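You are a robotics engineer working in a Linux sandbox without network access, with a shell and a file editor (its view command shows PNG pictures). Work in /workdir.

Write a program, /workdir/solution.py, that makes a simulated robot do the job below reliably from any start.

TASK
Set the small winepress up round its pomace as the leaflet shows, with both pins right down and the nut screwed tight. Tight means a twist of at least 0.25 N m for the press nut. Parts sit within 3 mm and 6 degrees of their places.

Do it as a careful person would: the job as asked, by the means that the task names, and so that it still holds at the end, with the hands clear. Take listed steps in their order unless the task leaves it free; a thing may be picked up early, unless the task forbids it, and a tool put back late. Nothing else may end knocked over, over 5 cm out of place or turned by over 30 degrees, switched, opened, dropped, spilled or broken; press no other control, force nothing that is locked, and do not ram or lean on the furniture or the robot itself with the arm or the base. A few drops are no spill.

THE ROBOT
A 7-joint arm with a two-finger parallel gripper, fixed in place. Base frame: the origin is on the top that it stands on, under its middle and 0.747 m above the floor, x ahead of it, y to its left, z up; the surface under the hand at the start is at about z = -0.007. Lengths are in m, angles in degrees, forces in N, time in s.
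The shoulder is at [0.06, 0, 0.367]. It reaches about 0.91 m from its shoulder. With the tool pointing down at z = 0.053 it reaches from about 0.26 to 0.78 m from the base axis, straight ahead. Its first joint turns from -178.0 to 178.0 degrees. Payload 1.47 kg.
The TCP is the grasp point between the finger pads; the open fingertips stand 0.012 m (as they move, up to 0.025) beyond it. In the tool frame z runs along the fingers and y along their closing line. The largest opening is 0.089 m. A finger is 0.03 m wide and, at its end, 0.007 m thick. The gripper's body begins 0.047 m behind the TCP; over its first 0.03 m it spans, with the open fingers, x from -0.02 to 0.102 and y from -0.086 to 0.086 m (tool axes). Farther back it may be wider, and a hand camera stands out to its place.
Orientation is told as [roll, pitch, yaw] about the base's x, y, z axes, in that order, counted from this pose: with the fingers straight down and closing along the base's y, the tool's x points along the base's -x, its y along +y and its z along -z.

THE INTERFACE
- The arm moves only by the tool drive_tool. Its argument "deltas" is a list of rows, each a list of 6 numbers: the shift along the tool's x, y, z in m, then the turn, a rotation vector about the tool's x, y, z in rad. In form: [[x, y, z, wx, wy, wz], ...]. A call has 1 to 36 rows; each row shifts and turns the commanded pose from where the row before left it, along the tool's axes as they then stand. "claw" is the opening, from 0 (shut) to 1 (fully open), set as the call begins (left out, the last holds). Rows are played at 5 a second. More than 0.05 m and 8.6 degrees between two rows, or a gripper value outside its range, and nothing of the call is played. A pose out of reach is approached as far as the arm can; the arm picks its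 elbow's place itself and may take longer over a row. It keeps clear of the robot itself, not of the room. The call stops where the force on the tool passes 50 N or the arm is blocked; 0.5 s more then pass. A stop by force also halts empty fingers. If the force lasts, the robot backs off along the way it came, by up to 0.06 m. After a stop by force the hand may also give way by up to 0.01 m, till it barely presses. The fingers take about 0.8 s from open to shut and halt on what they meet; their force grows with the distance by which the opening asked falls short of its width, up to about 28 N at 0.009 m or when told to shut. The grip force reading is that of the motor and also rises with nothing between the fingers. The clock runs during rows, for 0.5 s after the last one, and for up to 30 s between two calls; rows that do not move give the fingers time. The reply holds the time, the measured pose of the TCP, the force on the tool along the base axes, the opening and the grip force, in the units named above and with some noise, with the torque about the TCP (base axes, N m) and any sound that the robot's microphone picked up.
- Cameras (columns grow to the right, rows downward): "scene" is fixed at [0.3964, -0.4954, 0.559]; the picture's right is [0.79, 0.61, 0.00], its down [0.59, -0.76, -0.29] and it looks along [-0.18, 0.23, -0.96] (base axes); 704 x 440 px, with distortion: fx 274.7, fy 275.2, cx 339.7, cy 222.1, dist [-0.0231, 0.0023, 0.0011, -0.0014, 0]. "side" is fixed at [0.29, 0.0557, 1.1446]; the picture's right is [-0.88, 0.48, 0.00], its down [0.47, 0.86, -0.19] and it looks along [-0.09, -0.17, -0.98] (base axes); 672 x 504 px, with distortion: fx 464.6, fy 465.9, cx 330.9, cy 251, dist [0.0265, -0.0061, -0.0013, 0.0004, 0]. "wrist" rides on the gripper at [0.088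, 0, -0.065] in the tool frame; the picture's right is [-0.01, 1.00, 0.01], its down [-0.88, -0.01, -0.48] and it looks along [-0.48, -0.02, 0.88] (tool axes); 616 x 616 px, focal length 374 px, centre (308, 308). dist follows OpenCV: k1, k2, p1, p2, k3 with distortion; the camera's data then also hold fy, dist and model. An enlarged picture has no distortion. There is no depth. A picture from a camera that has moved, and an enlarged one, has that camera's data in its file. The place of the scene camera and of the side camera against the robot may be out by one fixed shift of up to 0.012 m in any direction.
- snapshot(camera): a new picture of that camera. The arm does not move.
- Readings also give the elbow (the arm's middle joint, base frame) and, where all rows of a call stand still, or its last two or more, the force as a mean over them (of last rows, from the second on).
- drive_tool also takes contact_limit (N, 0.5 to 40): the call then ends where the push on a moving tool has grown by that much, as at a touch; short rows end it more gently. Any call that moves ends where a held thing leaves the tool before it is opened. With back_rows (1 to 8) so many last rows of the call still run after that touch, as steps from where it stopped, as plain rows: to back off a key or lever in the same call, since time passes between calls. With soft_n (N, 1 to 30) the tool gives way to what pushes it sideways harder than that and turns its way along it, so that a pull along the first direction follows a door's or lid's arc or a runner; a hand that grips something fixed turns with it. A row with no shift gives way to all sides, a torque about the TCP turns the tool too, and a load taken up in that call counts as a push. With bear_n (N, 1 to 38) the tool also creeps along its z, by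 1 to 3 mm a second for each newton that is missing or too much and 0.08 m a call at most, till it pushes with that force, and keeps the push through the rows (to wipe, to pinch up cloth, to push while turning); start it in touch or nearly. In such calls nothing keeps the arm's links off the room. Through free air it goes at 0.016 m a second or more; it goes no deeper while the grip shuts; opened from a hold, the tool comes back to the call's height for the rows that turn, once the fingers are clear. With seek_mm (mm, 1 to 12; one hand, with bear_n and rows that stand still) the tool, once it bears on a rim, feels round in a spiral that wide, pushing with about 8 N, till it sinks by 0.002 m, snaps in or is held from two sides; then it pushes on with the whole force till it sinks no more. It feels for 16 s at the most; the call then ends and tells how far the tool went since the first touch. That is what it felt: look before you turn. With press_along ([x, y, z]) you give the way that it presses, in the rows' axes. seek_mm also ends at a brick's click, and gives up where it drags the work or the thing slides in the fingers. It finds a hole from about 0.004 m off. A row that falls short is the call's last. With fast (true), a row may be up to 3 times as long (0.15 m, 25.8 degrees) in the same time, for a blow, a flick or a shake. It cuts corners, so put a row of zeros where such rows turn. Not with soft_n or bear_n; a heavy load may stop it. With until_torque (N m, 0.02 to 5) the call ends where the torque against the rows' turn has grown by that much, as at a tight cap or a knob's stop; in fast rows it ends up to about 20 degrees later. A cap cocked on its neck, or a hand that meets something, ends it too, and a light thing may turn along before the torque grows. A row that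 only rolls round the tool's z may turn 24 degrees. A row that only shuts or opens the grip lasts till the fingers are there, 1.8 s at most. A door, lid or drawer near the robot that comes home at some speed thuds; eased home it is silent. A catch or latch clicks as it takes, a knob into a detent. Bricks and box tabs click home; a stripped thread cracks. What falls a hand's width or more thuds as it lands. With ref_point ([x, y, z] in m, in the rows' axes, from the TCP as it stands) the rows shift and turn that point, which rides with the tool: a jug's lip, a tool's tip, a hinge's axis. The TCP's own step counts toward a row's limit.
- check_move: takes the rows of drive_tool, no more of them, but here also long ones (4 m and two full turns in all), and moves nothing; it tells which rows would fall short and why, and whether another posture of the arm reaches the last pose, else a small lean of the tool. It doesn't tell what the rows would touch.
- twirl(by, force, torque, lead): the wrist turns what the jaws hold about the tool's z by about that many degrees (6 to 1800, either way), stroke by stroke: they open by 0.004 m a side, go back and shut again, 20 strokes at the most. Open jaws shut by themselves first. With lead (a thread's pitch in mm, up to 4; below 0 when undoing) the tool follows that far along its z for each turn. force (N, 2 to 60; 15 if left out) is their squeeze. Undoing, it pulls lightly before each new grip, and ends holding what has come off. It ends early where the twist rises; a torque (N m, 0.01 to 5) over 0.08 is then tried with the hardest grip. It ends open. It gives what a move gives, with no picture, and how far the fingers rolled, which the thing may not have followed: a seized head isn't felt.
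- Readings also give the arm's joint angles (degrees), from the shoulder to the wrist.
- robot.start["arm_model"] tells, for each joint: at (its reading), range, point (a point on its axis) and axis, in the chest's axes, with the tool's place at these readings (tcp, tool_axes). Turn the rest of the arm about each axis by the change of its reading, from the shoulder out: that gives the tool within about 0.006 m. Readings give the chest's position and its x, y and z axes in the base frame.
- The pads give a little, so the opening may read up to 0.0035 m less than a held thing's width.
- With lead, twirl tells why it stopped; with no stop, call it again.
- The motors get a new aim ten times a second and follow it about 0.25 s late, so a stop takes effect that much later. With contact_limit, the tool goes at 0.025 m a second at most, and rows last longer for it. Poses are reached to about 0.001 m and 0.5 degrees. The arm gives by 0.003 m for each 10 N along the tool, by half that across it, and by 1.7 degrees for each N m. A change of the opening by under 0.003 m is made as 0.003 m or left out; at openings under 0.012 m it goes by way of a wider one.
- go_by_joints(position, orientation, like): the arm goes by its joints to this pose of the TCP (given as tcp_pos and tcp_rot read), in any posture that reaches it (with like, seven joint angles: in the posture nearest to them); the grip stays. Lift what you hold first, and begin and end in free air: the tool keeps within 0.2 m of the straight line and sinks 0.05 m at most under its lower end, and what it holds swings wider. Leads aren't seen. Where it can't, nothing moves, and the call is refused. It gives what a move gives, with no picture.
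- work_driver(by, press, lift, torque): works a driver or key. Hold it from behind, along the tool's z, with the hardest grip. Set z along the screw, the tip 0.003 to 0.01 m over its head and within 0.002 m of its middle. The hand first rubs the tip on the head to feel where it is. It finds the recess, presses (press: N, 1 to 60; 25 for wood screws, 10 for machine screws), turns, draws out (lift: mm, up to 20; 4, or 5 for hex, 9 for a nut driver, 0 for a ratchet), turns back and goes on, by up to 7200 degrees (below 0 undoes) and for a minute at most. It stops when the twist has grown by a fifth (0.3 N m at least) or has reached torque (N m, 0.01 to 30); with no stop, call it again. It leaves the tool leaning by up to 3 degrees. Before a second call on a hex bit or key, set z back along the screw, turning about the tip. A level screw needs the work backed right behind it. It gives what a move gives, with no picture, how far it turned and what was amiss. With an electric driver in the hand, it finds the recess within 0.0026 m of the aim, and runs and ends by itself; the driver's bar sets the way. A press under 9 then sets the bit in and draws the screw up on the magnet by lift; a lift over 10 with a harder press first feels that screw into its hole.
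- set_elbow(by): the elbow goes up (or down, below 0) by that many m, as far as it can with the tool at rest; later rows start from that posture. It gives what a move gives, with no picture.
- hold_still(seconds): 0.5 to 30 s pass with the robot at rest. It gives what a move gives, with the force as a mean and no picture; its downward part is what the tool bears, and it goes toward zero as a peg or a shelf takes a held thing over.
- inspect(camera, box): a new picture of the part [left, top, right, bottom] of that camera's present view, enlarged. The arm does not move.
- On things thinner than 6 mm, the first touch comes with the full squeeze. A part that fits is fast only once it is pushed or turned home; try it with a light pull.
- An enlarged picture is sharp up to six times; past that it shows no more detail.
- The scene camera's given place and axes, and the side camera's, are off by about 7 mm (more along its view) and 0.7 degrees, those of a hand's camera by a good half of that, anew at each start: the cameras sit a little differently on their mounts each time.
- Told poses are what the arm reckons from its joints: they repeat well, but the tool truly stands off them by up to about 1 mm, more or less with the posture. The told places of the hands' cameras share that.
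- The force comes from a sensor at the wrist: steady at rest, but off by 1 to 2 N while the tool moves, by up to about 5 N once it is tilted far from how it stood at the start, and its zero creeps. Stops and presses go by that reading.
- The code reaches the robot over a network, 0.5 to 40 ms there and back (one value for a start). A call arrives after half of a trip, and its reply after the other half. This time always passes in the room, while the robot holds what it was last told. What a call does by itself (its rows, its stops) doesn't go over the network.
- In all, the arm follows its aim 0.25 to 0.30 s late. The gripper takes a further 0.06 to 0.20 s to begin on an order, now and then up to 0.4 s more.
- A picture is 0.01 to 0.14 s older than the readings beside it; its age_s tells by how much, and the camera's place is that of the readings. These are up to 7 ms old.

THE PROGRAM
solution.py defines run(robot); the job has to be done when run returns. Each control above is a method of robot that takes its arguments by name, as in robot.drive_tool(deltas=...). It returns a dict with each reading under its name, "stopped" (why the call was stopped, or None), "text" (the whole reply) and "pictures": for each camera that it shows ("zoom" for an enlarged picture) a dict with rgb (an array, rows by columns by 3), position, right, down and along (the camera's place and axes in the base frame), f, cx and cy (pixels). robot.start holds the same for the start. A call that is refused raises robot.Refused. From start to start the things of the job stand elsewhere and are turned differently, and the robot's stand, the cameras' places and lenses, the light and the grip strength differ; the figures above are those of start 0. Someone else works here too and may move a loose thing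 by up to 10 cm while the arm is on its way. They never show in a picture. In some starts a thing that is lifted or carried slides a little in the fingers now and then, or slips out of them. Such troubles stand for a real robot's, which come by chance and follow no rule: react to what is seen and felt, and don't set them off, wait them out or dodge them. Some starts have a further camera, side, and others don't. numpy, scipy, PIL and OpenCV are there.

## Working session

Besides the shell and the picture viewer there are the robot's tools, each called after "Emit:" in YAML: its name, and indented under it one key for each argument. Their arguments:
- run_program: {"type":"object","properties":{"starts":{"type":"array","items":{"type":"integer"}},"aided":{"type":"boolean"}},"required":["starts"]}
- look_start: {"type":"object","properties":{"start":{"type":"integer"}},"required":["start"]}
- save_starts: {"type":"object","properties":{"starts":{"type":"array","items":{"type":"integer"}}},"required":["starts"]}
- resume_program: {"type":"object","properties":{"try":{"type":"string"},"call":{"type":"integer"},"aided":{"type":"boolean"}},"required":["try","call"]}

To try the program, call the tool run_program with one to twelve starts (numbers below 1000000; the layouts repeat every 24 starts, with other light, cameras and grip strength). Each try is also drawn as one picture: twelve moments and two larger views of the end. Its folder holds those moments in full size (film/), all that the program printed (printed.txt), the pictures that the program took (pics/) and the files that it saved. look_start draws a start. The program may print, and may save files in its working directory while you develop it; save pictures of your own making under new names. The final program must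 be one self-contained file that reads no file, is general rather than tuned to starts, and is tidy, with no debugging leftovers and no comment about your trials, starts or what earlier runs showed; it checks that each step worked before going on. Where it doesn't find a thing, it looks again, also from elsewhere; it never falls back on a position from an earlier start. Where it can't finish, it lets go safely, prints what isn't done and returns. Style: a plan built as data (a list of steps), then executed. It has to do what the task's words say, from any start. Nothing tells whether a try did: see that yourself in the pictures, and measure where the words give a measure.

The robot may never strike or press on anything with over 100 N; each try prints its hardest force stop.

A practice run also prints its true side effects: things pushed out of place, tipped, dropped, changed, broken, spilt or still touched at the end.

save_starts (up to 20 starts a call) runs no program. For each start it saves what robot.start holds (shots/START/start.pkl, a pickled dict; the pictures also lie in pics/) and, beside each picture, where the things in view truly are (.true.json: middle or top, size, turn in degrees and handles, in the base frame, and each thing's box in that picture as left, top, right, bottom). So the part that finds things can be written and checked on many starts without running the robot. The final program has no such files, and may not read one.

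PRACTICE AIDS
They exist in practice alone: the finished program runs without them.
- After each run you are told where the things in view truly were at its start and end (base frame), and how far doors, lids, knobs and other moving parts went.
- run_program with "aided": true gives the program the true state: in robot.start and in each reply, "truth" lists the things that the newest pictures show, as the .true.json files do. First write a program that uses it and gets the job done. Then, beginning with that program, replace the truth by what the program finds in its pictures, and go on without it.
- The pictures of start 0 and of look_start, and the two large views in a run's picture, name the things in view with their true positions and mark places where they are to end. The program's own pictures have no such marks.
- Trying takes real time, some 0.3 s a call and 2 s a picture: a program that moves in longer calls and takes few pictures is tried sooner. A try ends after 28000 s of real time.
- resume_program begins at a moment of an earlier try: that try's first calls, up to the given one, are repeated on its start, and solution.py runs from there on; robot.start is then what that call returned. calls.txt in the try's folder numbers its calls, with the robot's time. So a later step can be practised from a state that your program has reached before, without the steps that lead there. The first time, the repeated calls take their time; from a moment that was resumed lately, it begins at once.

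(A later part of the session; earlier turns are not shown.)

```bash
cd /workdir && cat src/c_view.py; sed -n '/^class Thing/,$p' src/d_find.py
```

```text
# ---------------------------------------------------------------- pictures

def warped(image, warp, size):
    return cv2.warpPerspective(image, warp, tuple(size), flags=cv2.INTER_LINEAR | cv2.WARP_INVERSE_MAP)


def blurred(image, width):
    return cv2.GaussianBlur(image, (0, 0), width)


class View:
    """A picture of the hand camera, with the hand as it stood."""

    def __init__(self, picture, mount, tool, opening):
        self.rgb = np.ascontiguousarray(picture["rgb"], np.uint8)
        self.told = shift(*picture["position"])
        self.told[:3, :3] = Rotation.from_matrix(np.c_[picture["right"], picture["down"], picture["along"]]).as_matrix()
        self.pose = self.told @ mount
        self.focal = picture["f"]
        self.centre = np.array([picture["cx"], picture["cy"]]) - 0.5
        self.size = np.array(self.rgb.shape[1::-1])
        self.tool, self.opening = tool, opening
        self.lab = cv2.cvtColor(blurred(self.rgb.astype(np.float32) / 255, 0.7), cv2.COLOR_RGB2Lab)

    @property
    def eye(self):
        return self.pose[:3, 3]

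    def project(self, points):
        local = (points - self.eye) @ self.pose[:3, :3]
        return self.centre + self.focal * local[..., :2] / np.maximum(local[..., 2:], 1e-3)

    def on_level(self, pixels, z):
        """Where the rays through these pixels meet the level z."""
        rays = np.c_[(pixels - self.centre) / self.focal, np.ones(len(pixels))] @ self.pose[:3, :3].T
        return self.eye + rays * (z - self.eye[2]) / rays[:, 2:]

    def covers(self, pixels, border=4):
        return ((pixels > border) & (pixels < self.size - 1 - border)).all(-1)

    def colours(self, pixels):
        grid = np.asarray(pixels, np.float32).reshape(len(pixels), -1, 2)
        found = cv2.remap(self.lab, grid, None, cv2.INTER_LINEAR, borderMode=cv2.BORDER_REPLICATE)
        return found.reshape(*pixels.shape[:-1], 3)

    def warp(self, corner, cell):
        """The map from cells of the level through the corner to pixels."""
        lens = np.array([[self.focal, 0, self.centre[0]], [0, self.focal, self.centre[1]], [0, 0, 1]])
        return lens @ self.pose[:3, :3].T @ np.c_[[cell, 0, 0], [0, cell, 0], corner - self.eye]

    def plan(self, image, corner, cell, size):
        """The image laid out on the level through the corner: columns run along x, rows along y."""
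        return warped(image, self.warp(corner, cell), size)

    def patch(self, solids, pose):
        """The pixels that these convex solids cover."""
        mask = np.zeros(self.lab.shape[:2], np.float32)
        for corners in solids:
            points = apply(pose, corners)
            if ((points - self.eye) @ self.pose[:3, 2]).min() > 0.01:
                cv2.fillConvexPoly(mask, cv2.convexHull(self.project(points).round().astype(np.int32)), 1.0)
        return mask

    @cached_property
    def clear(self):
        """The pixels that the hand leaves free."""
        hand = hand_solids(self.opening)[:FINGER_HULLS] + [box([-26, 26], [-52, 52], [-47, -70])]
        return 1 - cv2.dilate(self.patch([corners * MM for corners in hand], self.tool), np.ones((13, 13)))

    @cached_property
    def strokes(self):
        """For each of eight directions on the level, how well each pixel shows an edge that runs so."""
        dx, dy = (cv2.Sobel(self.lab, -1, *order, scale=1 / 8) for order in ((1, 0), (0, 1)))
        tensor = ((dx + 1j * dy) ** 2).sum(2)
        slope, strength = np.sqrt(tensor), np.sqrt(np.abs(tensor))
        columns, rows = np.meshgrid(*(np.arange(n) - c for n, c in zip(self.size, self.centre)))
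        normal = np.dstack([slope.real, slope.imag, -(slope.real * columns + slope.imag * rows) / self.focal])
        run = np.arctan2(normal @ self.pose[1, :3], normal @ self.pose[0, :3]).astype(np.float32) + np.pi / 2
        strength = self.clear * strength ** 2 / (strength ** 2 + 6)
        return [strength * np.maximum(np.cos(2 * run - k * np.pi / 4), 0) ** 3 for k in range(8)]

    def shows(self, shape, pose, local, others):
        """Which of these points of a shape are in the picture and hidden by nothing."""
        points = apply(pose, local)
        seen = self.covers(self.project(points))
        seen[seen] = ~hidden(shape.hulls, local[seen], apply(inverse(pose), self.eye))
        sight = apply(pose, shape.middle) - self.eye
        screens = [(hand_hulls(self.opening)[:FINGER_HULLS + 1], self.tool)]
        for other, place in others:
            towards = apply(place, other.middle) - self.eye
            share = np.clip(towards @ sight / (sight @ sight), 0, 1)
            if norm(towards - share * sight) < other.radius + share * shape.radius:
                screens.append((other.hulls, place))
        for hulls, place in screens:
            back = inverse(place)
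            seen[seen] = ~hidden(hulls, apply(back, points[seen]), apply(back, self.eye), 0.5 * MM)
        return seen

    def edges(self, shape, pose, others=()):
        """Indices of the shape's edge samples that can be seen."""
        facing = np.flatnonzero(shape.outline(apply(inverse(pose), self.eye))[0])
        return facing[self.shows(shape, pose, shape.points[facing], others)]

    def share(self, shape, pose, others):
        """How much of a shape is in sight."""
        facing = (unit(apply(inverse(pose), self.eye) - shape.spots) * shape.normals).sum(1) > 0.4
        spots = shape.spots[facing][::3]
        spots = spots[~hidden(shape.hulls, spots, apply(inverse(pose), self.eye))]
        return self.shows(shape, pose, spots, others).sum() / max(len(spots), 1)

    def probe(self, shape, pose, index, reach):
        """Edge samples as pixels, with their normals, their weights and the contrast across each.

        The normals of near samples are longer than a pixel, as if these were seen from farther off.
        """
        points = apply(pose, shape.points[index])
        pixels, scale = self.project(points), np.maximum(0.16 / ((points - self.eye) @ self.pose[:3, 2:3]), 1)
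        run = self.project(points + shape.tangents[index] @ pose[:3, :3].T * shape.lengths[index, None]) - pixels
        along = unit(run) * scale
        across = along[:, ::-1] * [1, -1]
        line = pixels[:, None] + np.arange(-reach - 1, reach + 1.25, 0.5)[:, None] * across[:, None]
        before, on, after = (self.colours(line + k * along[:, None]) for k in (-1.5, 0, 1.5))
        profile = (before + on + after) / 3
        contrast = norm(profile[:, 2:] - profile[:, :-2]) - norm(after - before)[:, 1:-1] / 3
        return pixels, across, np.minimum(norm(run / scale) / 4, 1.5), np.maximum(contrast, 0)

    def match(self, shape, pose, index, reach):
        """For edge samples: the pixel of the likeliest edge near each, a gauge across it and its weight."""
        pixels, across, weights, contrast = self.probe(shape, pose, index, reach)
        offsets = np.arange(-reach, reach + 0.25, 0.5)
        low, mid, high = contrast[:, :-2], contrast[:, 1:-1], contrast[:, 2:]
        merit = np.where((mid >= low) & (mid > high) & (mid > 0.8), mid / (mid + 5), 0)
        pick = np.arange(len(index)), (merit * np.exp(-0.7 * (offsets / reach) ** 2)).argmax(1)
        fine = 0.25 * (high - low)[pick] / np.maximum((2 * mid - low - high)[pick], 1e-6)
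        found = offsets[pick[1]] + np.clip(fine, -0.25, 0.25)
        return pixels + found[:, None] * across, across / norm(across)[:, None] ** 2, weights * merit[pick]


def align(shape, place, size, views, others, reaches):
    """The state at which the poses place(state, view) lay the shape's edges on those of the pictures.

    The state is counted in units of its likely error, so what the pictures leave open stays at zero.
    """
    state = np.zeros(size)
    for count, reach in enumerate(reaches):
        if count % 2 == 0:
            seen = [(view, view.edges(shape, place(state, view), others)) for view in views]
        slopes, misses, weights = [], [], []
        for view, index in seen:
            if len(index) < 8:
                continue
            found, across, weight = view.match(shape, place(state, view), index, reach)
            here, *nudged = (view.project(apply(place(state + nudge, view), shape.points[index]))
                             for nudge in [0, *0.01 * np.eye(size)])
            slopes.append(((np.array(nudged) - here) * across).sum(2).T / 0.01)
            misses.append(((found - here) * across).sum(1))
            weights.append(weight)
        if not slopes:
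            break
        slope, miss, weight = np.vstack(slopes), np.concatenate(misses), np.concatenate(weights)
        step = np.zeros(size)
        for width in (1.0, 0.6, 0.4, 0.3, 0.3):
            trust = 0.5 * weight / (1 + ((miss - slope @ step) / (width * reach)) ** 2)
            step = np.linalg.solve((slope.T * trust) @ slope + np.eye(size), (slope.T * trust) @ miss - state)
        state += step
    return state


def twist_scale(freedom):
    return np.r_[np.array(freedom[:3]) * MM, np.radians(freedom[3:])]


def fit(shape, pose, views, freedom, others=(), reaches=(8, 5, 3, 2, 1.5), frame=None):
    """Moves a pose till the shape's edges lie on those of the pictures.

    freedom gives the likely error of the pose (3 x mm, 3 x degrees) in the frame's axes;
    without a frame these are the robot's axes, put at the shape's middle.
    """
    frame = shift(*apply(pose, shape.middle)) if frame is None else frame
    local, scale = inverse(frame) @ pose, twist_scale(freedom)

    def place(state, view=None):
        return frame @ from_twist(state * scale) @ local

    return place(align(shape, place, 6, views, others, reaches))


def calibrate(shape, pose, views):
    """The pose of an upright shape seen from all round, and how the camera sits off its told place."""
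    scale = np.r_[twist_scale((8, 8, 8, 0.03, 0.03, 4)), twist_scale((4, 4, 4, 0.6, 0.6, 0.6))]

    def place(state, view):
        pose_error, mount = map(from_twist, np.split(state * scale, 2))
        return view.pose @ inverse(view.told @ mount) @ pose @ pose_error

    pose_error, mount = map(from_twist, np.split(align(shape, place, 12, views, (), (14, 10, 8, 6, 4, 3, 2, 1.5)) * scale, 2))
    return pose @ pose_error, mount


def support(shape, pose, views, others=()):
    """The share of the shape's visible edges that the pictures show."""
    met = total = 0.0
    for view in views:
        index = view.edges(shape, pose, others)
        if len(index) < 8:
            continue
        slack = np.clip(round(1.2 * MM * view.focal / norm(apply(pose, shape.middle) - view.eye)) / 2, 1, 3)
        _, _, weights, contrast = view.probe(shape, pose, index, slack)
        low, mid, high = contrast[:, :-2], contrast[:, 1:-1], contrast[:, 2:]
        peak = np.where((mid >= low) & (mid > high), mid, 0).max(1)
        weights = weights * np.where(shape.outline(apply(inverse(pose), view.eye))[1][index], 1.0, 0.5)
        met += weights @ np.clip((peak - 0.7) / 2.3, 0, 1)
        total += weights.sum()
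    return met / (total + 2)


PAINTS = {"red": (5, 52, 0.45, 9, 0), "wood": (35, 125, 0.08, 0.9, 0), "brass": (40, 115, 0.36, 9, 0),
          "grey": (-180, 180, 0, 0.3, 0), "paper": (-180, 180, 0, 0.25, 52)}


def paintwork(shape, pose, views, others=()):
    """The share of the shape's visible faces that have the hue, the strength and the lightness of their paint."""
    right = []
    for view in views:
        facing = (unit(apply(inverse(pose), view.eye) - shape.spots) * shape.normals).sum(1) > 0.4
        index = np.flatnonzero(facing & np.isin(shape.paints, list(PAINTS)))[::3]
        index = index[view.shows(shape, pose, shape.spots[index], others)]
        if len(index):
            light, *tint = view.colours(view.project(apply(pose, shape.spots[index]))).T
            first, last, weakest, strongest, darkest = np.array([PAINTS[paint] for paint in shape.paints[index]]).T
            hue, strength = bearing(tint), np.hypot(*tint) / (light + 16)
            right += list((hue >= first) & (hue <= last) & (strength >= weakest) & (strength <= strongest) & (light >= darkest))
    return np.mean(right or 1)


def likeness(shape, pose, views, others=()):
    """How well the pictures bear a shape out."""
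    return support(shape, pose, views, others) * min(1.0, 0.45 + paintwork(shape, pose, views, others))


def on_table(view, others, table):
    """The pixels that show the table top: there the grain agrees with that of another picture."""
    def grain(light, clear):
        light = np.log(light + 16)
        band = (blurred(light, 0.8) - blurred(light, 2.5)) * cv2.erode(clear, np.ones((7, 7)))
        return band / np.sqrt(blurred(band ** 2, 3) + 1e-6)

    own, agreement = grain(view.lab[..., 0], view.clear), 0
    for other in others:
        warp = other.warp([0, 0, table], 1) @ np.linalg.inv(view.warp([0, 0, table], 1))
        theirs = grain(warped(other.lab[..., 0], warp, view.size), warped(other.clear, warp, view.size))
        agreement = np.maximum(agreement, blurred(own * theirs, 9))
    return (agreement > 0.33).astype(np.float32)
class Thing:
    """A thing in the room. It moves with its holder: the arm, another thing or none."""
    kind: Kind
    local: np.ndarray
    holder: object = None
    seat: object = None
    nudges: int = 0

    @property
    def shape(self):
        return self.kind.shape

    @property
    def middle(self):
        return apply(self.pose, self.shape.middle)

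    @property
    def pose(self):
        return self.local if self.holder is None else self.holder.pose @ self.local

    @pose.setter
    def pose(self, pose):
        self.local = pose if self.holder is None else inverse(self.holder.pose) @ pose

    @property
    def freedom(self):
        """How far the thing may be off where it was last seen or set down."""
        if self.kind is PIN and tilt_of(self.pose) < 10:
            return (1.1, 1.1, 1.0, 0.5, 0.5, 0.1) if self.holder else (3, 3, 0.5, 2, 2, 0.1)
        return (2, 2, 0.7, 0.7, 0.7, 2) if self.holder else STANDING

    @property
    def clarity(self):
        """A pin in its place shows little but its head, which mirrors the room."""
        return self.kind.clarity * (0.75 if self.kind is PIN and self.seat is not None else 1)

    def give_to(self, holder):
        pose, self.holder = self.pose, holder
        self.pose = pose


REACH_LOW, REACH_HIGH = np.array([-0.3, -1.0]), np.array([1.0, 1.0])
TALLEST = 0.32
THERE, FOUND, SURE = 0.6, 0.7, 0.92
STANDING, FREE = (4, 4, 0.3, 0.1, 0.1, 3), (4, 4, 4, 6, 6, 6)


class Scene:
    """What is known of the table: its height, the things on it, and the space that may hold others."""

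    def __init__(self):
        self.table = -0.005
        self.things = []
        self.lost = [Thing(kind, shift(0.4)) for kind in KINDS for _ in range(kind.count)]
        self.stand = stand_shape()
        self.unknown = cKDTree(np.empty((0, 3)))

    def all_of(self, kind):
        return [thing for thing in self.things if thing.kind is kind]

    def besides(self, *left_out):
        return [(self.stand, np.eye(4))] + [(thing.shape, thing.pose) for thing in self.things if thing not in left_out]

    def cloud(self, *left_out):
        return np.vstack([apply(pose, shape.cloud) for shape, pose in self.besides(*left_out)])

    def lose(self, thing):
        thing.give_to(None)
        thing.seat = None
        self.things.remove(thing)
        self.lost = sorted([*self.lost, thing], key=lambda thing: KINDS.index(thing.kind))

    def regain(self, thing):
        self.lost.remove(thing)
        self.things = sorted([*self.things, thing], key=lambda thing: KINDS.index(thing.kind))

    def measure(self, thing, views, freedom, frame=None, reaches=(10, 7, 5, 3, 2, 1.5), least=THERE):
        """Brings a thing's pose up to date; False if the pictures do not show it about there."""
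        others, best, most = self.besides(thing), None, least
        frame = shift(*thing.middle) if frame is None else frame
        scale = twist_scale(freedom)
        nudges = 2 * np.diag(scale)[np.array(freedom) > 1]
        for nudge in [np.zeros(6), *nudges, *-nudges]:
            start = frame @ from_twist(nudge)
            pose = fit(thing.shape, start @ inverse(frame) @ thing.pose, views, freedom, others, reaches, start)
            change = norm(to_twist(inverse(frame) @ pose @ inverse(thing.pose) @ frame) / scale)
            merit = likeness(thing.shape, pose, views, others) / thing.clarity - 0.007 * min(change ** 2, 12)
            if merit > most:
                best, most = pose, merit
            if most > SURE and len(views) > 1:
                break
        if best is not None:
            thing.pose = best
        return best is not None

    def pin_holes(self):
        """The poses of a pin in the free holes of the pin block."""
        holes = [block.pose @ shift(x, 0, 0.005) for block in self.all_of(PIN_BLOCK) for x in (-0.025, 0.025)]
        return [hole for hole in holes if all(apart(hole, pin.pose)[0] > 0.01 for pin in self.all_of(PIN))]

    def guesses(self, thing, search, close):
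        """Lists of poses that a lost thing may have, the likelier lists first."""
        kind = thing.kind
        yield [base.pose @ seat for base in self.all_of(BASE) for step in PLAN if step.kind is kind for seat in step.seats]
        if kind is PIN:
            yield self.pin_holes()
        elif kind is LEAFLET:
            yield [pose @ shift(x) for pose in search.best(kind, kind.rests, 12) for x in np.linspace(-0.06, 0.06, 11)]
        else:
            yield search.best(kind, kind.rests[:1], 30)
        if kind.tumbles:
            yield search.best(kind, kind.rests[1:], 30)
        if kind.tumbles and close:
            yield [shift(z=-fall) @ thing.pose for fall in np.arange(0, thing.pose[2, 3] - self.table, 0.008)]
            for height in (0.0, 0.045, 0.125, 0.02, 0.155, 0.07, 0.1, 0.18):
                yield search.best(kind, kind.slants, 16, height)

    def settle(self, kind, pose, views, close):
        """Fits a guess to the pictures, as lying flat on the table or else on a thing; None if it does neither."""
        shape, others = kind.shape, self.besides()
        if close:
            pose = fit(shape, pose, views, FREE, others, (8, 6, 4, 3, 2, 1.5))
            ups = np.array([(rest @ spin)[2, :3] for rest in kind.rests for spin in kind.turns]) @ pose[:3, :3].T
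            up, middle = ups[ups[:, 2].argmax()], apply(pose, shape.middle)
            flat = shift(*middle[:2], self.table) @ shape.laid(from_twist([0, 0, 0, up[1], -up[0], 0]) @ pose)
            if up[2] < 0.998 or norm(apply(flat, shape.middle) - middle) > 2.5 * MM:
                return pose if self.gaps(apply(pose, shape.cloud)).min() < 5 * MM else None
            pose = flat
        return fit(shape, pose, views, STANDING, others, (6, 4, 3, 2))

    def gaps(self, points, *left_out):
        """How far each point lies outside the known things."""
        return np.min([shape.distance(apply(inverse(pose), points)) for shape, pose in self.besides(*left_out)], axis=0)

    def under_stand(self, points):
        return self.stand.distance(points * [1, 1, 0] + [0, 0, 0.09]).min() < 0.008

    def roofed(self, thing):
        """Whether something keeps a thing from being lifted."""
        body = apply(thing.pose, thing.shape.cloud)
        if self.under_stand(body):
            return True
        for shape, pose in self.besides(thing):
            inside = [(shape.distance(apply(inverse(pose), body + [0, 0, rise])) < -2 * MM).sum()
                      for rise in np.arange(0, 0.06, 0.004)]
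            if max(inside) > 3 and not inside[0]:
                return True
        return False

    def has_room(self, shape, pose):
        """Whether a shape that lies so is over the table and inside of no thing."""
        body = apply(pose, shape.cloud)
        return (self.gaps(body) < 0).mean() < 0.3 and body[:, 2].min() > self.table - 5 * MM

    def find(self, thing, search, close):
        """Looks for a lost thing in pictures from afar, or in close ones, which show it at any slant too."""
        others, best, most = self.besides(), thing.pose, 0.0
        for guesses in self.guesses(thing, search, close):
            for pose in guesses:
                views = [view for view in search.views if view.covers(view.project(apply(pose, thing.shape.coarse))).mean() > 0.4]
                if len(views) <= close or paintwork(thing.shape, pose, views, others) < 0.3:
                    continue
                pose = self.settle(thing.kind, pose, views, close)
                merit = 0 if pose is None else likeness(thing.shape, pose, views, others) / thing.kind.clarity
                if merit > most and self.has_room(thing.shape, pose):
                    best, most = pose, merit
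                if most > 1:
                    break
            if most > (SURE if close else FOUND):
                break
        if most > FOUND or not close:
            thing.pose = best
        if most > FOUND:
            self.regain(thing)

    def carve(self, views):
        """Keeps as unknown the space through which no picture shows the table or a known thing."""
        cell, masks, points = 0.02, [], []
        size = ((REACH_HIGH - REACH_LOW) / cell).astype(int)
        for view in views:
            low, tall = (view.patch([apply(thing.pose, thing.shape.cloud) for thing in things], np.eye(4))
                         for things in (self.things, self.all_of(LEAFLET)))
            known = view.clear * (low - tall)
            mask = np.maximum(on_table(view, [other for other in views if other is not view], self.table), known)
            masks.append(blurred(mask, 10))
        free = False
        for z in self.table + np.arange(cell, TALLEST, cell):
            for view, mask in zip(views, masks):
                free |= view.plan(mask, np.r_[REACH_LOW, z], cell, size) > 0.7
            points += [np.r_[REACH_LOW + index * cell, z] for index in np.argwhere(~free.T)]
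        points = np.array(points)
        self.unknown = cKDTree(points[cKDTree(self.stand.cloud[:, :2]).query(points[:, :2])[0] > 0.09])
```

```bash
cd /workdir && cat src/f_plan.py
```

```text
# ---------------------------------------------------------------- choosing grips and routes

HOVER = 0.06
HANDLING = 15.0


def cheapest(options, rough, extra):
    """The option for which the rough and the extra cost add up to least, and that sum."""
    best, least = None, np.inf
    for option in sorted(options, key=rough):
        if rough(option) >= least:
            break
        cost = rough(option) + extra(option)
        if cost < least:
            best, least = option, cost
    return best, least


def shortest(graph, source, targets):
    """The nodes on the cheapest path to one of the targets, and its cost."""
    totals, before = dijkstra(graph, directed=False, indices=source, return_predecessors=True)
    path = [min(targets, key=totals.item)]
    while before[path[0]] >= 0:
        path.insert(0, before[path[0]])
    return path, totals[path[-1]]


def crowding(tree, points, margin):
    """A cost for each row of points that grows as they come within the margin of the tree's points."""
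    nearness = (1 - np.minimum(tree.query(points, distance_upper_bound=margin)[0] / margin, 1)) ** 2
    return 10 * nearness.max(-1) + 40 * nearness.mean(-1)


def tightness(tool, opening, cloud):
    """A cost for how near the hand comes to the points; endless where it would touch them."""
    local = apply(inverse(tool), cloud)
    local = local[((local > [-0.085, -0.115, -0.275]) & (local < [0.14, 0.115, 0.035])).all(1)]
    hulls, cost = hand_hulls(opening), 0.0
    for part, least, ample in ((hulls[:2] + hulls[5:7], 1.0, 4.0), (hulls[2:5] + hulls[7:], 3.5, 18.0)):
        gap = hull_distance(part, local).min(initial=1.0) / MM
        cost += np.inf if gap < least else 3 * (max(ample - gap, 0) / (ample - least)) ** 2
    return cost


class Hazard:
    """A grid of costs that grow steeply toward the known things and the unknown space."""
    CELL, MARGIN = 0.01, 0.04

    def __init__(self, scene, held):
        self.corner = np.r_[REACH_LOW, scene.table]
        self.size = np.r_[(REACH_HIGH - REACH_LOW) / self.CELL, 66].astype(int)
        self.costs = 0
        for points, weight in ((scene.cloud(held), 2.0), (scene.unknown.data, 1.5)):
            free = np.ones(self.size, bool)
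            free[self.cells(points)] = False
            gaps = np.clip(distance_transform_edt(free, self.CELL), 0.005, self.MARGIN)
            self.costs = self.costs + weight * ((self.MARGIN / gaps) ** 3 - 1)
        self.built_on = self.costs[..., :25].max(2) > 10

    def cells(self, points):
        cells = ((points - self.corner) / self.CELL + 0.5).astype(np.int32)
        return tuple(np.clip(cells[..., axis], 0, self.size[axis] - 1) for axis in range(3))

    def of(self, bodies):
        """A cost for each row of points, which also keeps them off the table."""
        costs = self.costs[self.cells(bodies)]
        return costs.max(-1) + 4 * costs.mean(-1) + 1e4 * np.maximum(self.corner[2] + 0.015 - bodies[..., 2].min(-1), 0)

    def of_fall(self, loads):
        """A cost for how far each load would fall, and for what it would fall on."""
        heights = np.maximum(loads[..., 2].min(-1) - self.corner[2], 0)
        return (4 * (1 - np.exp(-heights / 0.08)) + 8 * heights) * (1 + self.built_on[self.cells(loads)[:2]].mean(-1))


def descent(pose):
    return [shift(z=height) @ pose for height in (0.05, 0.02, 0.0)]


@dataclass(eq=False)
class Move:
    """A thing is taken with a grip and brought along a way; take and put are the turns by which it is counted."""
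    thing: Thing
    grip: Grip
    take: np.ndarray
    put: np.ndarray
    way: list
    cost: float
    lifts: bool = True


class Planner:
    def __init__(self, kinematics, scene):
        self.kinematics, self.scene = kinematics, scene
        self.shunned = []

    def strain(self, tools, known):
        """A cost for the arm's posture at each tool pose, and for poses that failed before; endless out of reach."""
        joints, reached, pivots = self.kinematics.solve(tools)
        low, high = np.degrees(self.kinematics.limits)
        spare = np.minimum(joints - low, high - joints)
        shares = np.linspace(0, 1, 8)[:, None, None]
        links = np.concatenate([pivots[:, a] + shares * (pivots[:, b] - pivots[:, a]) for a, b in ((3, 5), (5, 6))])
        links = links.transpose(1, 0, 2)
        cost = 3 * (np.maximum(1 - spare / [20, 20, 20, 5, 20, 20, 25], 0) ** 2).sum(1)
        cost += np.minimum(joints[:, 1] / 15 + 1.3, 0) ** 2 + np.minimum(norm(pivots[:, 5, :2] - pivots[:, 0, :2]) / 0.05 - 4, 0) ** 2
        cost += 5 * crowding(known, links, 0.1) + 3 * crowding(self.scene.unknown, links, 0.09)
        cost += 500 * np.maximum(self.scene.table + 0.07 - links[..., 2].min(1), 0)
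        for tool in self.shunned:
            cost += 20 * np.exp(-(((tools - tool) / [0.6, 0.6, 0.6, 0.04]) ** 2).sum((1, 2)))
        return np.where(reached, cost, np.inf)

    def effort(self, grip, way, cloud, known):
        """A cost for moving a thing along a way with a grip, and for drawing the open hand back from its end."""
        tools = [pose @ grip.tool for pose in way[::-1]]
        tools += [tools[0] @ shift(z=-back) for back in (0.02, HOVER)]
        if min(apply(tool, hand_corners(grip.opening))[:, 2].min() for tool in tools) < self.scene.table + 1.5 * MM:
            return np.inf
        tight = 0.0
        for tool in tools:
            tight = max(tight, tightness(tool, grip.opening, cloud))
            if tight == np.inf:
                return tight
        hands = np.array([apply(tool, hand_cloud(grip.opening)) for tool in tools])
        return tight + 3 * crowding(self.scene.unknown, hands, 0.03).max() + self.strain(tools, known).max()

    def choose(self, thing, grips, goals, stops=(), last_grips=None):
        """The first of the cheapest moves that bring a thing along one of the goals, if need be by way of stops.

        Goals and stops are ways: lists of the thing's poses that end where it is set down.
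        """
        cloud, spins, grips = self.scene.cloud(thing), thing.kind.turns, [grip for grip in grips if grip.lifts]
        known, ways = cKDTree(cloud), [descent(thing.pose), *goals, *stops]
        ends = np.array([[way[-1] @ spin for spin in spins] for way in ways])
        tools = np.array([ends @ grip.tool for grip in grips])
        usable = np.array([(poses[..., 2, :3] @ hand_corners(grip.opening).T).min(-1) + poses[..., 2, 3] > self.scene.table
                           for grip, poses in zip(grips, tools)])
        usable[[grip not in (last_grips or grips) for grip in grips], 1:1 + len(goals)] = False
        costs, checked = np.full(usable.shape, np.inf), set()
        if usable.any():
            costs[usable] = self.strain(tools[usable], known)
        handling = np.array([[(HANDLING + grip.cost) / 2] for grip in grips])
        graph = np.zeros((len(ways) + len(grips),) * 2)
        while True:
            graph[len(ways):, :len(ways)] = np.nan_to_num(costs.min(2) + handling, posinf=0)
            path, total = shortest(csr_matrix(graph), 0, range(1, 1 + len(goals)))
            if total == np.inf:
                return None
            pairs = [(max(pair) - len(ways), min(pair)) for pair in zip(path, path[1:])]
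            holds = [(grip, way, costs[grip, way].argmin()) for grip, way in pairs]
            if checked.issuperset(holds):
                (grip, _, take), (_, way, put) = holds[:2]
                return Move(thing, grips[grip], spins[take], spins[put], ways[way], total)
            for grip, way, spin in set(holds) - checked:
                costs[grip, way, spin] = self.effort(grips[grip], [pose @ spins[spin] for pose in ways[way]], cloud, known)
            checked.update(holds)

    def slide(self, thing, grips, goals):
        """The cheapest move that slides a thing straight to one of the goals, each a pose and its cost."""
        cloud, spins = self.scene.cloud(thing), thing.kind.turns
        known = cKDTree(cloud)
        holds = list(itertools.product(grips, range(len(spins))))
        strains = dict(zip(holds, self.strain([thing.pose @ spins[spin] @ grip.tool for grip, spin in holds], known)))

        @lru_cache(maxsize=None)
        def taking(grip, spin):
            return self.effort(grip, [thing.pose @ spins[spin]], cloud, known)

        def extra(option):
            (grip, spin), (goal, _) = option
            way = [pose @ spins[spin] for pose in between(thing.pose, goal, 0.02)]
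            return taking(grip, spin) + (self.effort(grip, way, cloud, known) if taking(grip, spin) < np.inf else 0)

        best, cost = cheapest(itertools.product(holds, goals), lambda option: option[0][0].cost + strains[option[0]] + option[1][1], extra)
        if best is None:
            return None
        (grip, spin), (goal, _) = best
        return Move(thing, grip, spins[spin], spins[spin], [goal], cost, lifts=False)

    def lanes(self, thing):
        """Poses to which a thing can slide, each with a cost for how cramped or far it lies there."""
        scene, body, goals = self.scene, apply(thing.pose, thing.shape.cloud), []
        round_it = cKDTree(np.vstack([scene.cloud(thing), scene.unknown.data]))
        least = min(round_it.query(body)[0].min() - MM, 0.008)
        for angle, length in itertools.product(range(0, 360, 20), (0.04, 0.07, 0.11)):
            way = apply(turn("z", angle), [length, 0, 0])
            gaps = [round_it.query(body + share * way)[0].min() for share in np.linspace(0.1, 1, 8)]
            if min(gaps) > least and gaps[-1] > 0.008:
                distance = norm((thing.middle + way - self.kinematics.shoulder)[:2])
                cost = 100 * (max(abs(distance - 0.48) - 0.16, 0) - min(gaps[-1], 0.06)) + 20 * scene.under_stand(body + way)
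                goals.append((shift(*way) @ thing.pose, cost))
        return goals

    def stops(self, thing, tilts, count=2):
        """Ways to set a thing down on free parts of the table, at these tilts; a pin stands only in its block."""
        scene, ways = self.scene, []
        if thing.kind is PIN:
            tilts = PIN.rests[1:]
            ways = [[shift(z=height) @ hole for height in (0.06, 0.038, 0.0)] for hole in scene.pin_holes()]
        spots = np.array([self.kinematics.from_polar([angle, distance, scene.table, 0, 0, 0])[:3, 3]
                          for angle in range(-100, 91, 5) for distance in np.arange(0.3, 0.66, 0.025)])
        room = cKDTree(np.vstack([scene.cloud(thing), scene.unknown.data])[:, :2]).query(spots[:, :2])[0] - thing.shape.radius
        costs = np.where(room > 0.01, norm(spots - thing.middle) - 6 * np.minimum(room, 0.07), np.inf)
        for _ in range(count):
            spot = spots[costs.argmin()]
            if costs.min() < np.inf:
                ways += [descent(shift(*spot) @ turn("z", yaw) @ thing.shape.laid(tilt))
                         for tilt in tilts for yaw in range(0, 360, 45)]
            costs[norm(spots - spot) < 0.15] = np.inf
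        return ways

    def outlook(self, point, start, views, *left_out):
        """A tool pose from which the camera sees a point, from another side than in these pictures."""
        known, polar = cKDTree(self.scene.cloud(*left_out)), self.kinematics.to_polar(shift(*point) @ DOWN)
        sights = [shift(*-(CAMERA + distance * np.array([-0.34, 0, 0.94]))) for distance in (0.3, 0.36, 0.46)]
        tools = np.array([self.kinematics.from_polar([*polar[:3], *angles]) @ sight for sight in sights
                          for angles in itertools.product(range(-120, 121, 60), range(-50, 11, 15), (-15, 0, 15))])
        rays = np.array([apply(tool, CAMERA) for tool in tools]) - point
        hands = np.array([apply(tool, hand_cloud(int(WIDEST))) for tool in tools])
        costs = self.strain(tools, known) + 8 * (1 - unit(rays)[:, 2]) + 6 * norm(rays)
        costs += [apart(start, tool)[1] / 90 + 9 * (tool[2, 3] < 0.22) for tool in tools]
        for tree in (known, self.scene.unknown):
            costs += 3 * crowding(tree, hands, 0.06) + crowding(tree, point + np.linspace(0.2, 1, 12)[:, None] * rays[:, None], 0.03) / 4
        for view in views:
            costs += 6 * np.maximum(1 - norm(unit(rays) - unit(view.eye - point)) / 0.45, 0)
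        return tools[costs.argmin()]

    def route(self, start, goal, opening, held=None):
        """Legs that keep the hand clear of things and its load low: each has its tool poses and whether it is tight."""
        kinematics, known = self.kinematics, cKDTree(self.scene.cloud(held))
        load = apply(held.local, held.shape.coarse) if held else np.empty((0, 3))
        body, ends = np.vstack([load, hand_cloud(opening)]), [kinematics.to_polar(start), kinematics.to_polar(goal)]

        def room(tools):
            points = np.array([apply(tool, body) for tool in tools])
            gaps = [tree.query(points, distance_upper_bound=0.05)[0] for tree in (known, self.scene.unknown)]
            return np.min([*gaps, 2 * (points[..., 2] - self.scene.table)], axis=(0, 2))

        tools = kinematics.sweep(ends)
        if held or room([start, *tools]).min() < 0.04 or self.strain(tools, known).max() > 3:
            tools = kinematics.sweep(self.detour(*ends, body, len(load), known, Hazard(self.scene, held)), 0.025 if held else 0.035)
        tight = room([start, *tools]) < 0.014
        swing = np.cumsum(abs(np.diff(kinematics.solve([start, *tools])[0][:, 0])) + 1)
        legs = itertools.groupby(zip(tools, tight[:-1] | tight[1:], swing // 33), lambda row: row[1:])
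        return [([row[0] for row in rows], tight) for (tight, _), rows in legs]

    def detour(self, a, b, body, loaded, known, hazard):
        """The cheapest polar stations from a to b, on a grid of progress, distance and height."""
        def marks(column, others):
            others = others[np.minimum(abs(others - a[column]), abs(others - b[column])) > 0.012]
            return np.unique(np.r_[a[column], b[column], others])

        shares = np.linspace(0, 1, len(self.kinematics.sweep([a, np.r_[b[0], a[1:3], b[3:]]], 0.03)) + 1)
        distances = marks(1, np.arange(0.22, max(a[1], b[1], 0.66), 0.03))
        heights = marks(2, np.arange(min(a[2], b[2]), max(a[2], b[2], 0.46), 0.03))
        stations = np.tile((a + np.outer(shares, b - a))[:, None, None], (1, len(distances), len(heights), 1))
        stations[..., 1], stations[..., 2] = distances[:, None], heights
        tools, costs = np.zeros((*stations.shape[:3], 4, 4)), np.ones(stations.shape[:3])
        for layer, poses, cost in zip(stations, tools, costs):
            poses[:] = self.kinematics.from_polar(layer[0, 0] * [1, 0, 0, 1, 1, 1])
            poses[..., :3, 3] += layer[..., 1:3] @ turn("z", layer[0, 0, 0])[:3, ::2].T
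            points = body @ poses[0, 0, :3, :3].T + poses[..., None, :3, 3]
            cost += hazard.of(points) + (hazard.of_fall(points[..., :loaded, :]) if loaded else 0)
        first, second = cKDTree(np.argwhere(costs)).query_pairs(1.8, output_type="ndarray").T
        lengths = norm((tools.reshape(-1, 16)[first] - tools.reshape(-1, 16)[second]) * np.tile([0.07, 0.07, 0.07, 1], 4))
        source, target = (np.ravel_multi_index((layer, distances.searchsorted(end[1]), heights.searchsorted(end[2])), costs.shape)
                          for layer, end in ((0, a), (len(shares) - 1, b)))
        checked = np.zeros(costs.shape, bool)
        while True:
            graph = csr_matrix((lengths * (costs.flat[first] + costs.flat[second]) + 1e-9, (first, second)), (costs.size,) * 2)
            path, _ = shortest(graph, source, [target])
            near = np.isin(np.arange(costs.size), path).reshape(costs.shape)
            if checked[near].all():
                break
            fresh = binary_dilation(near, iterations=2) & ~checked
            costs[fresh] += np.minimum(self.strain(tools[fresh], known) ** 2, 1e4)
            checked |= fresh
        stations = stations.reshape(-1, 6)[path]
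        return [a, *(stations[1:] + stations[:-1]) / 2, b]
```

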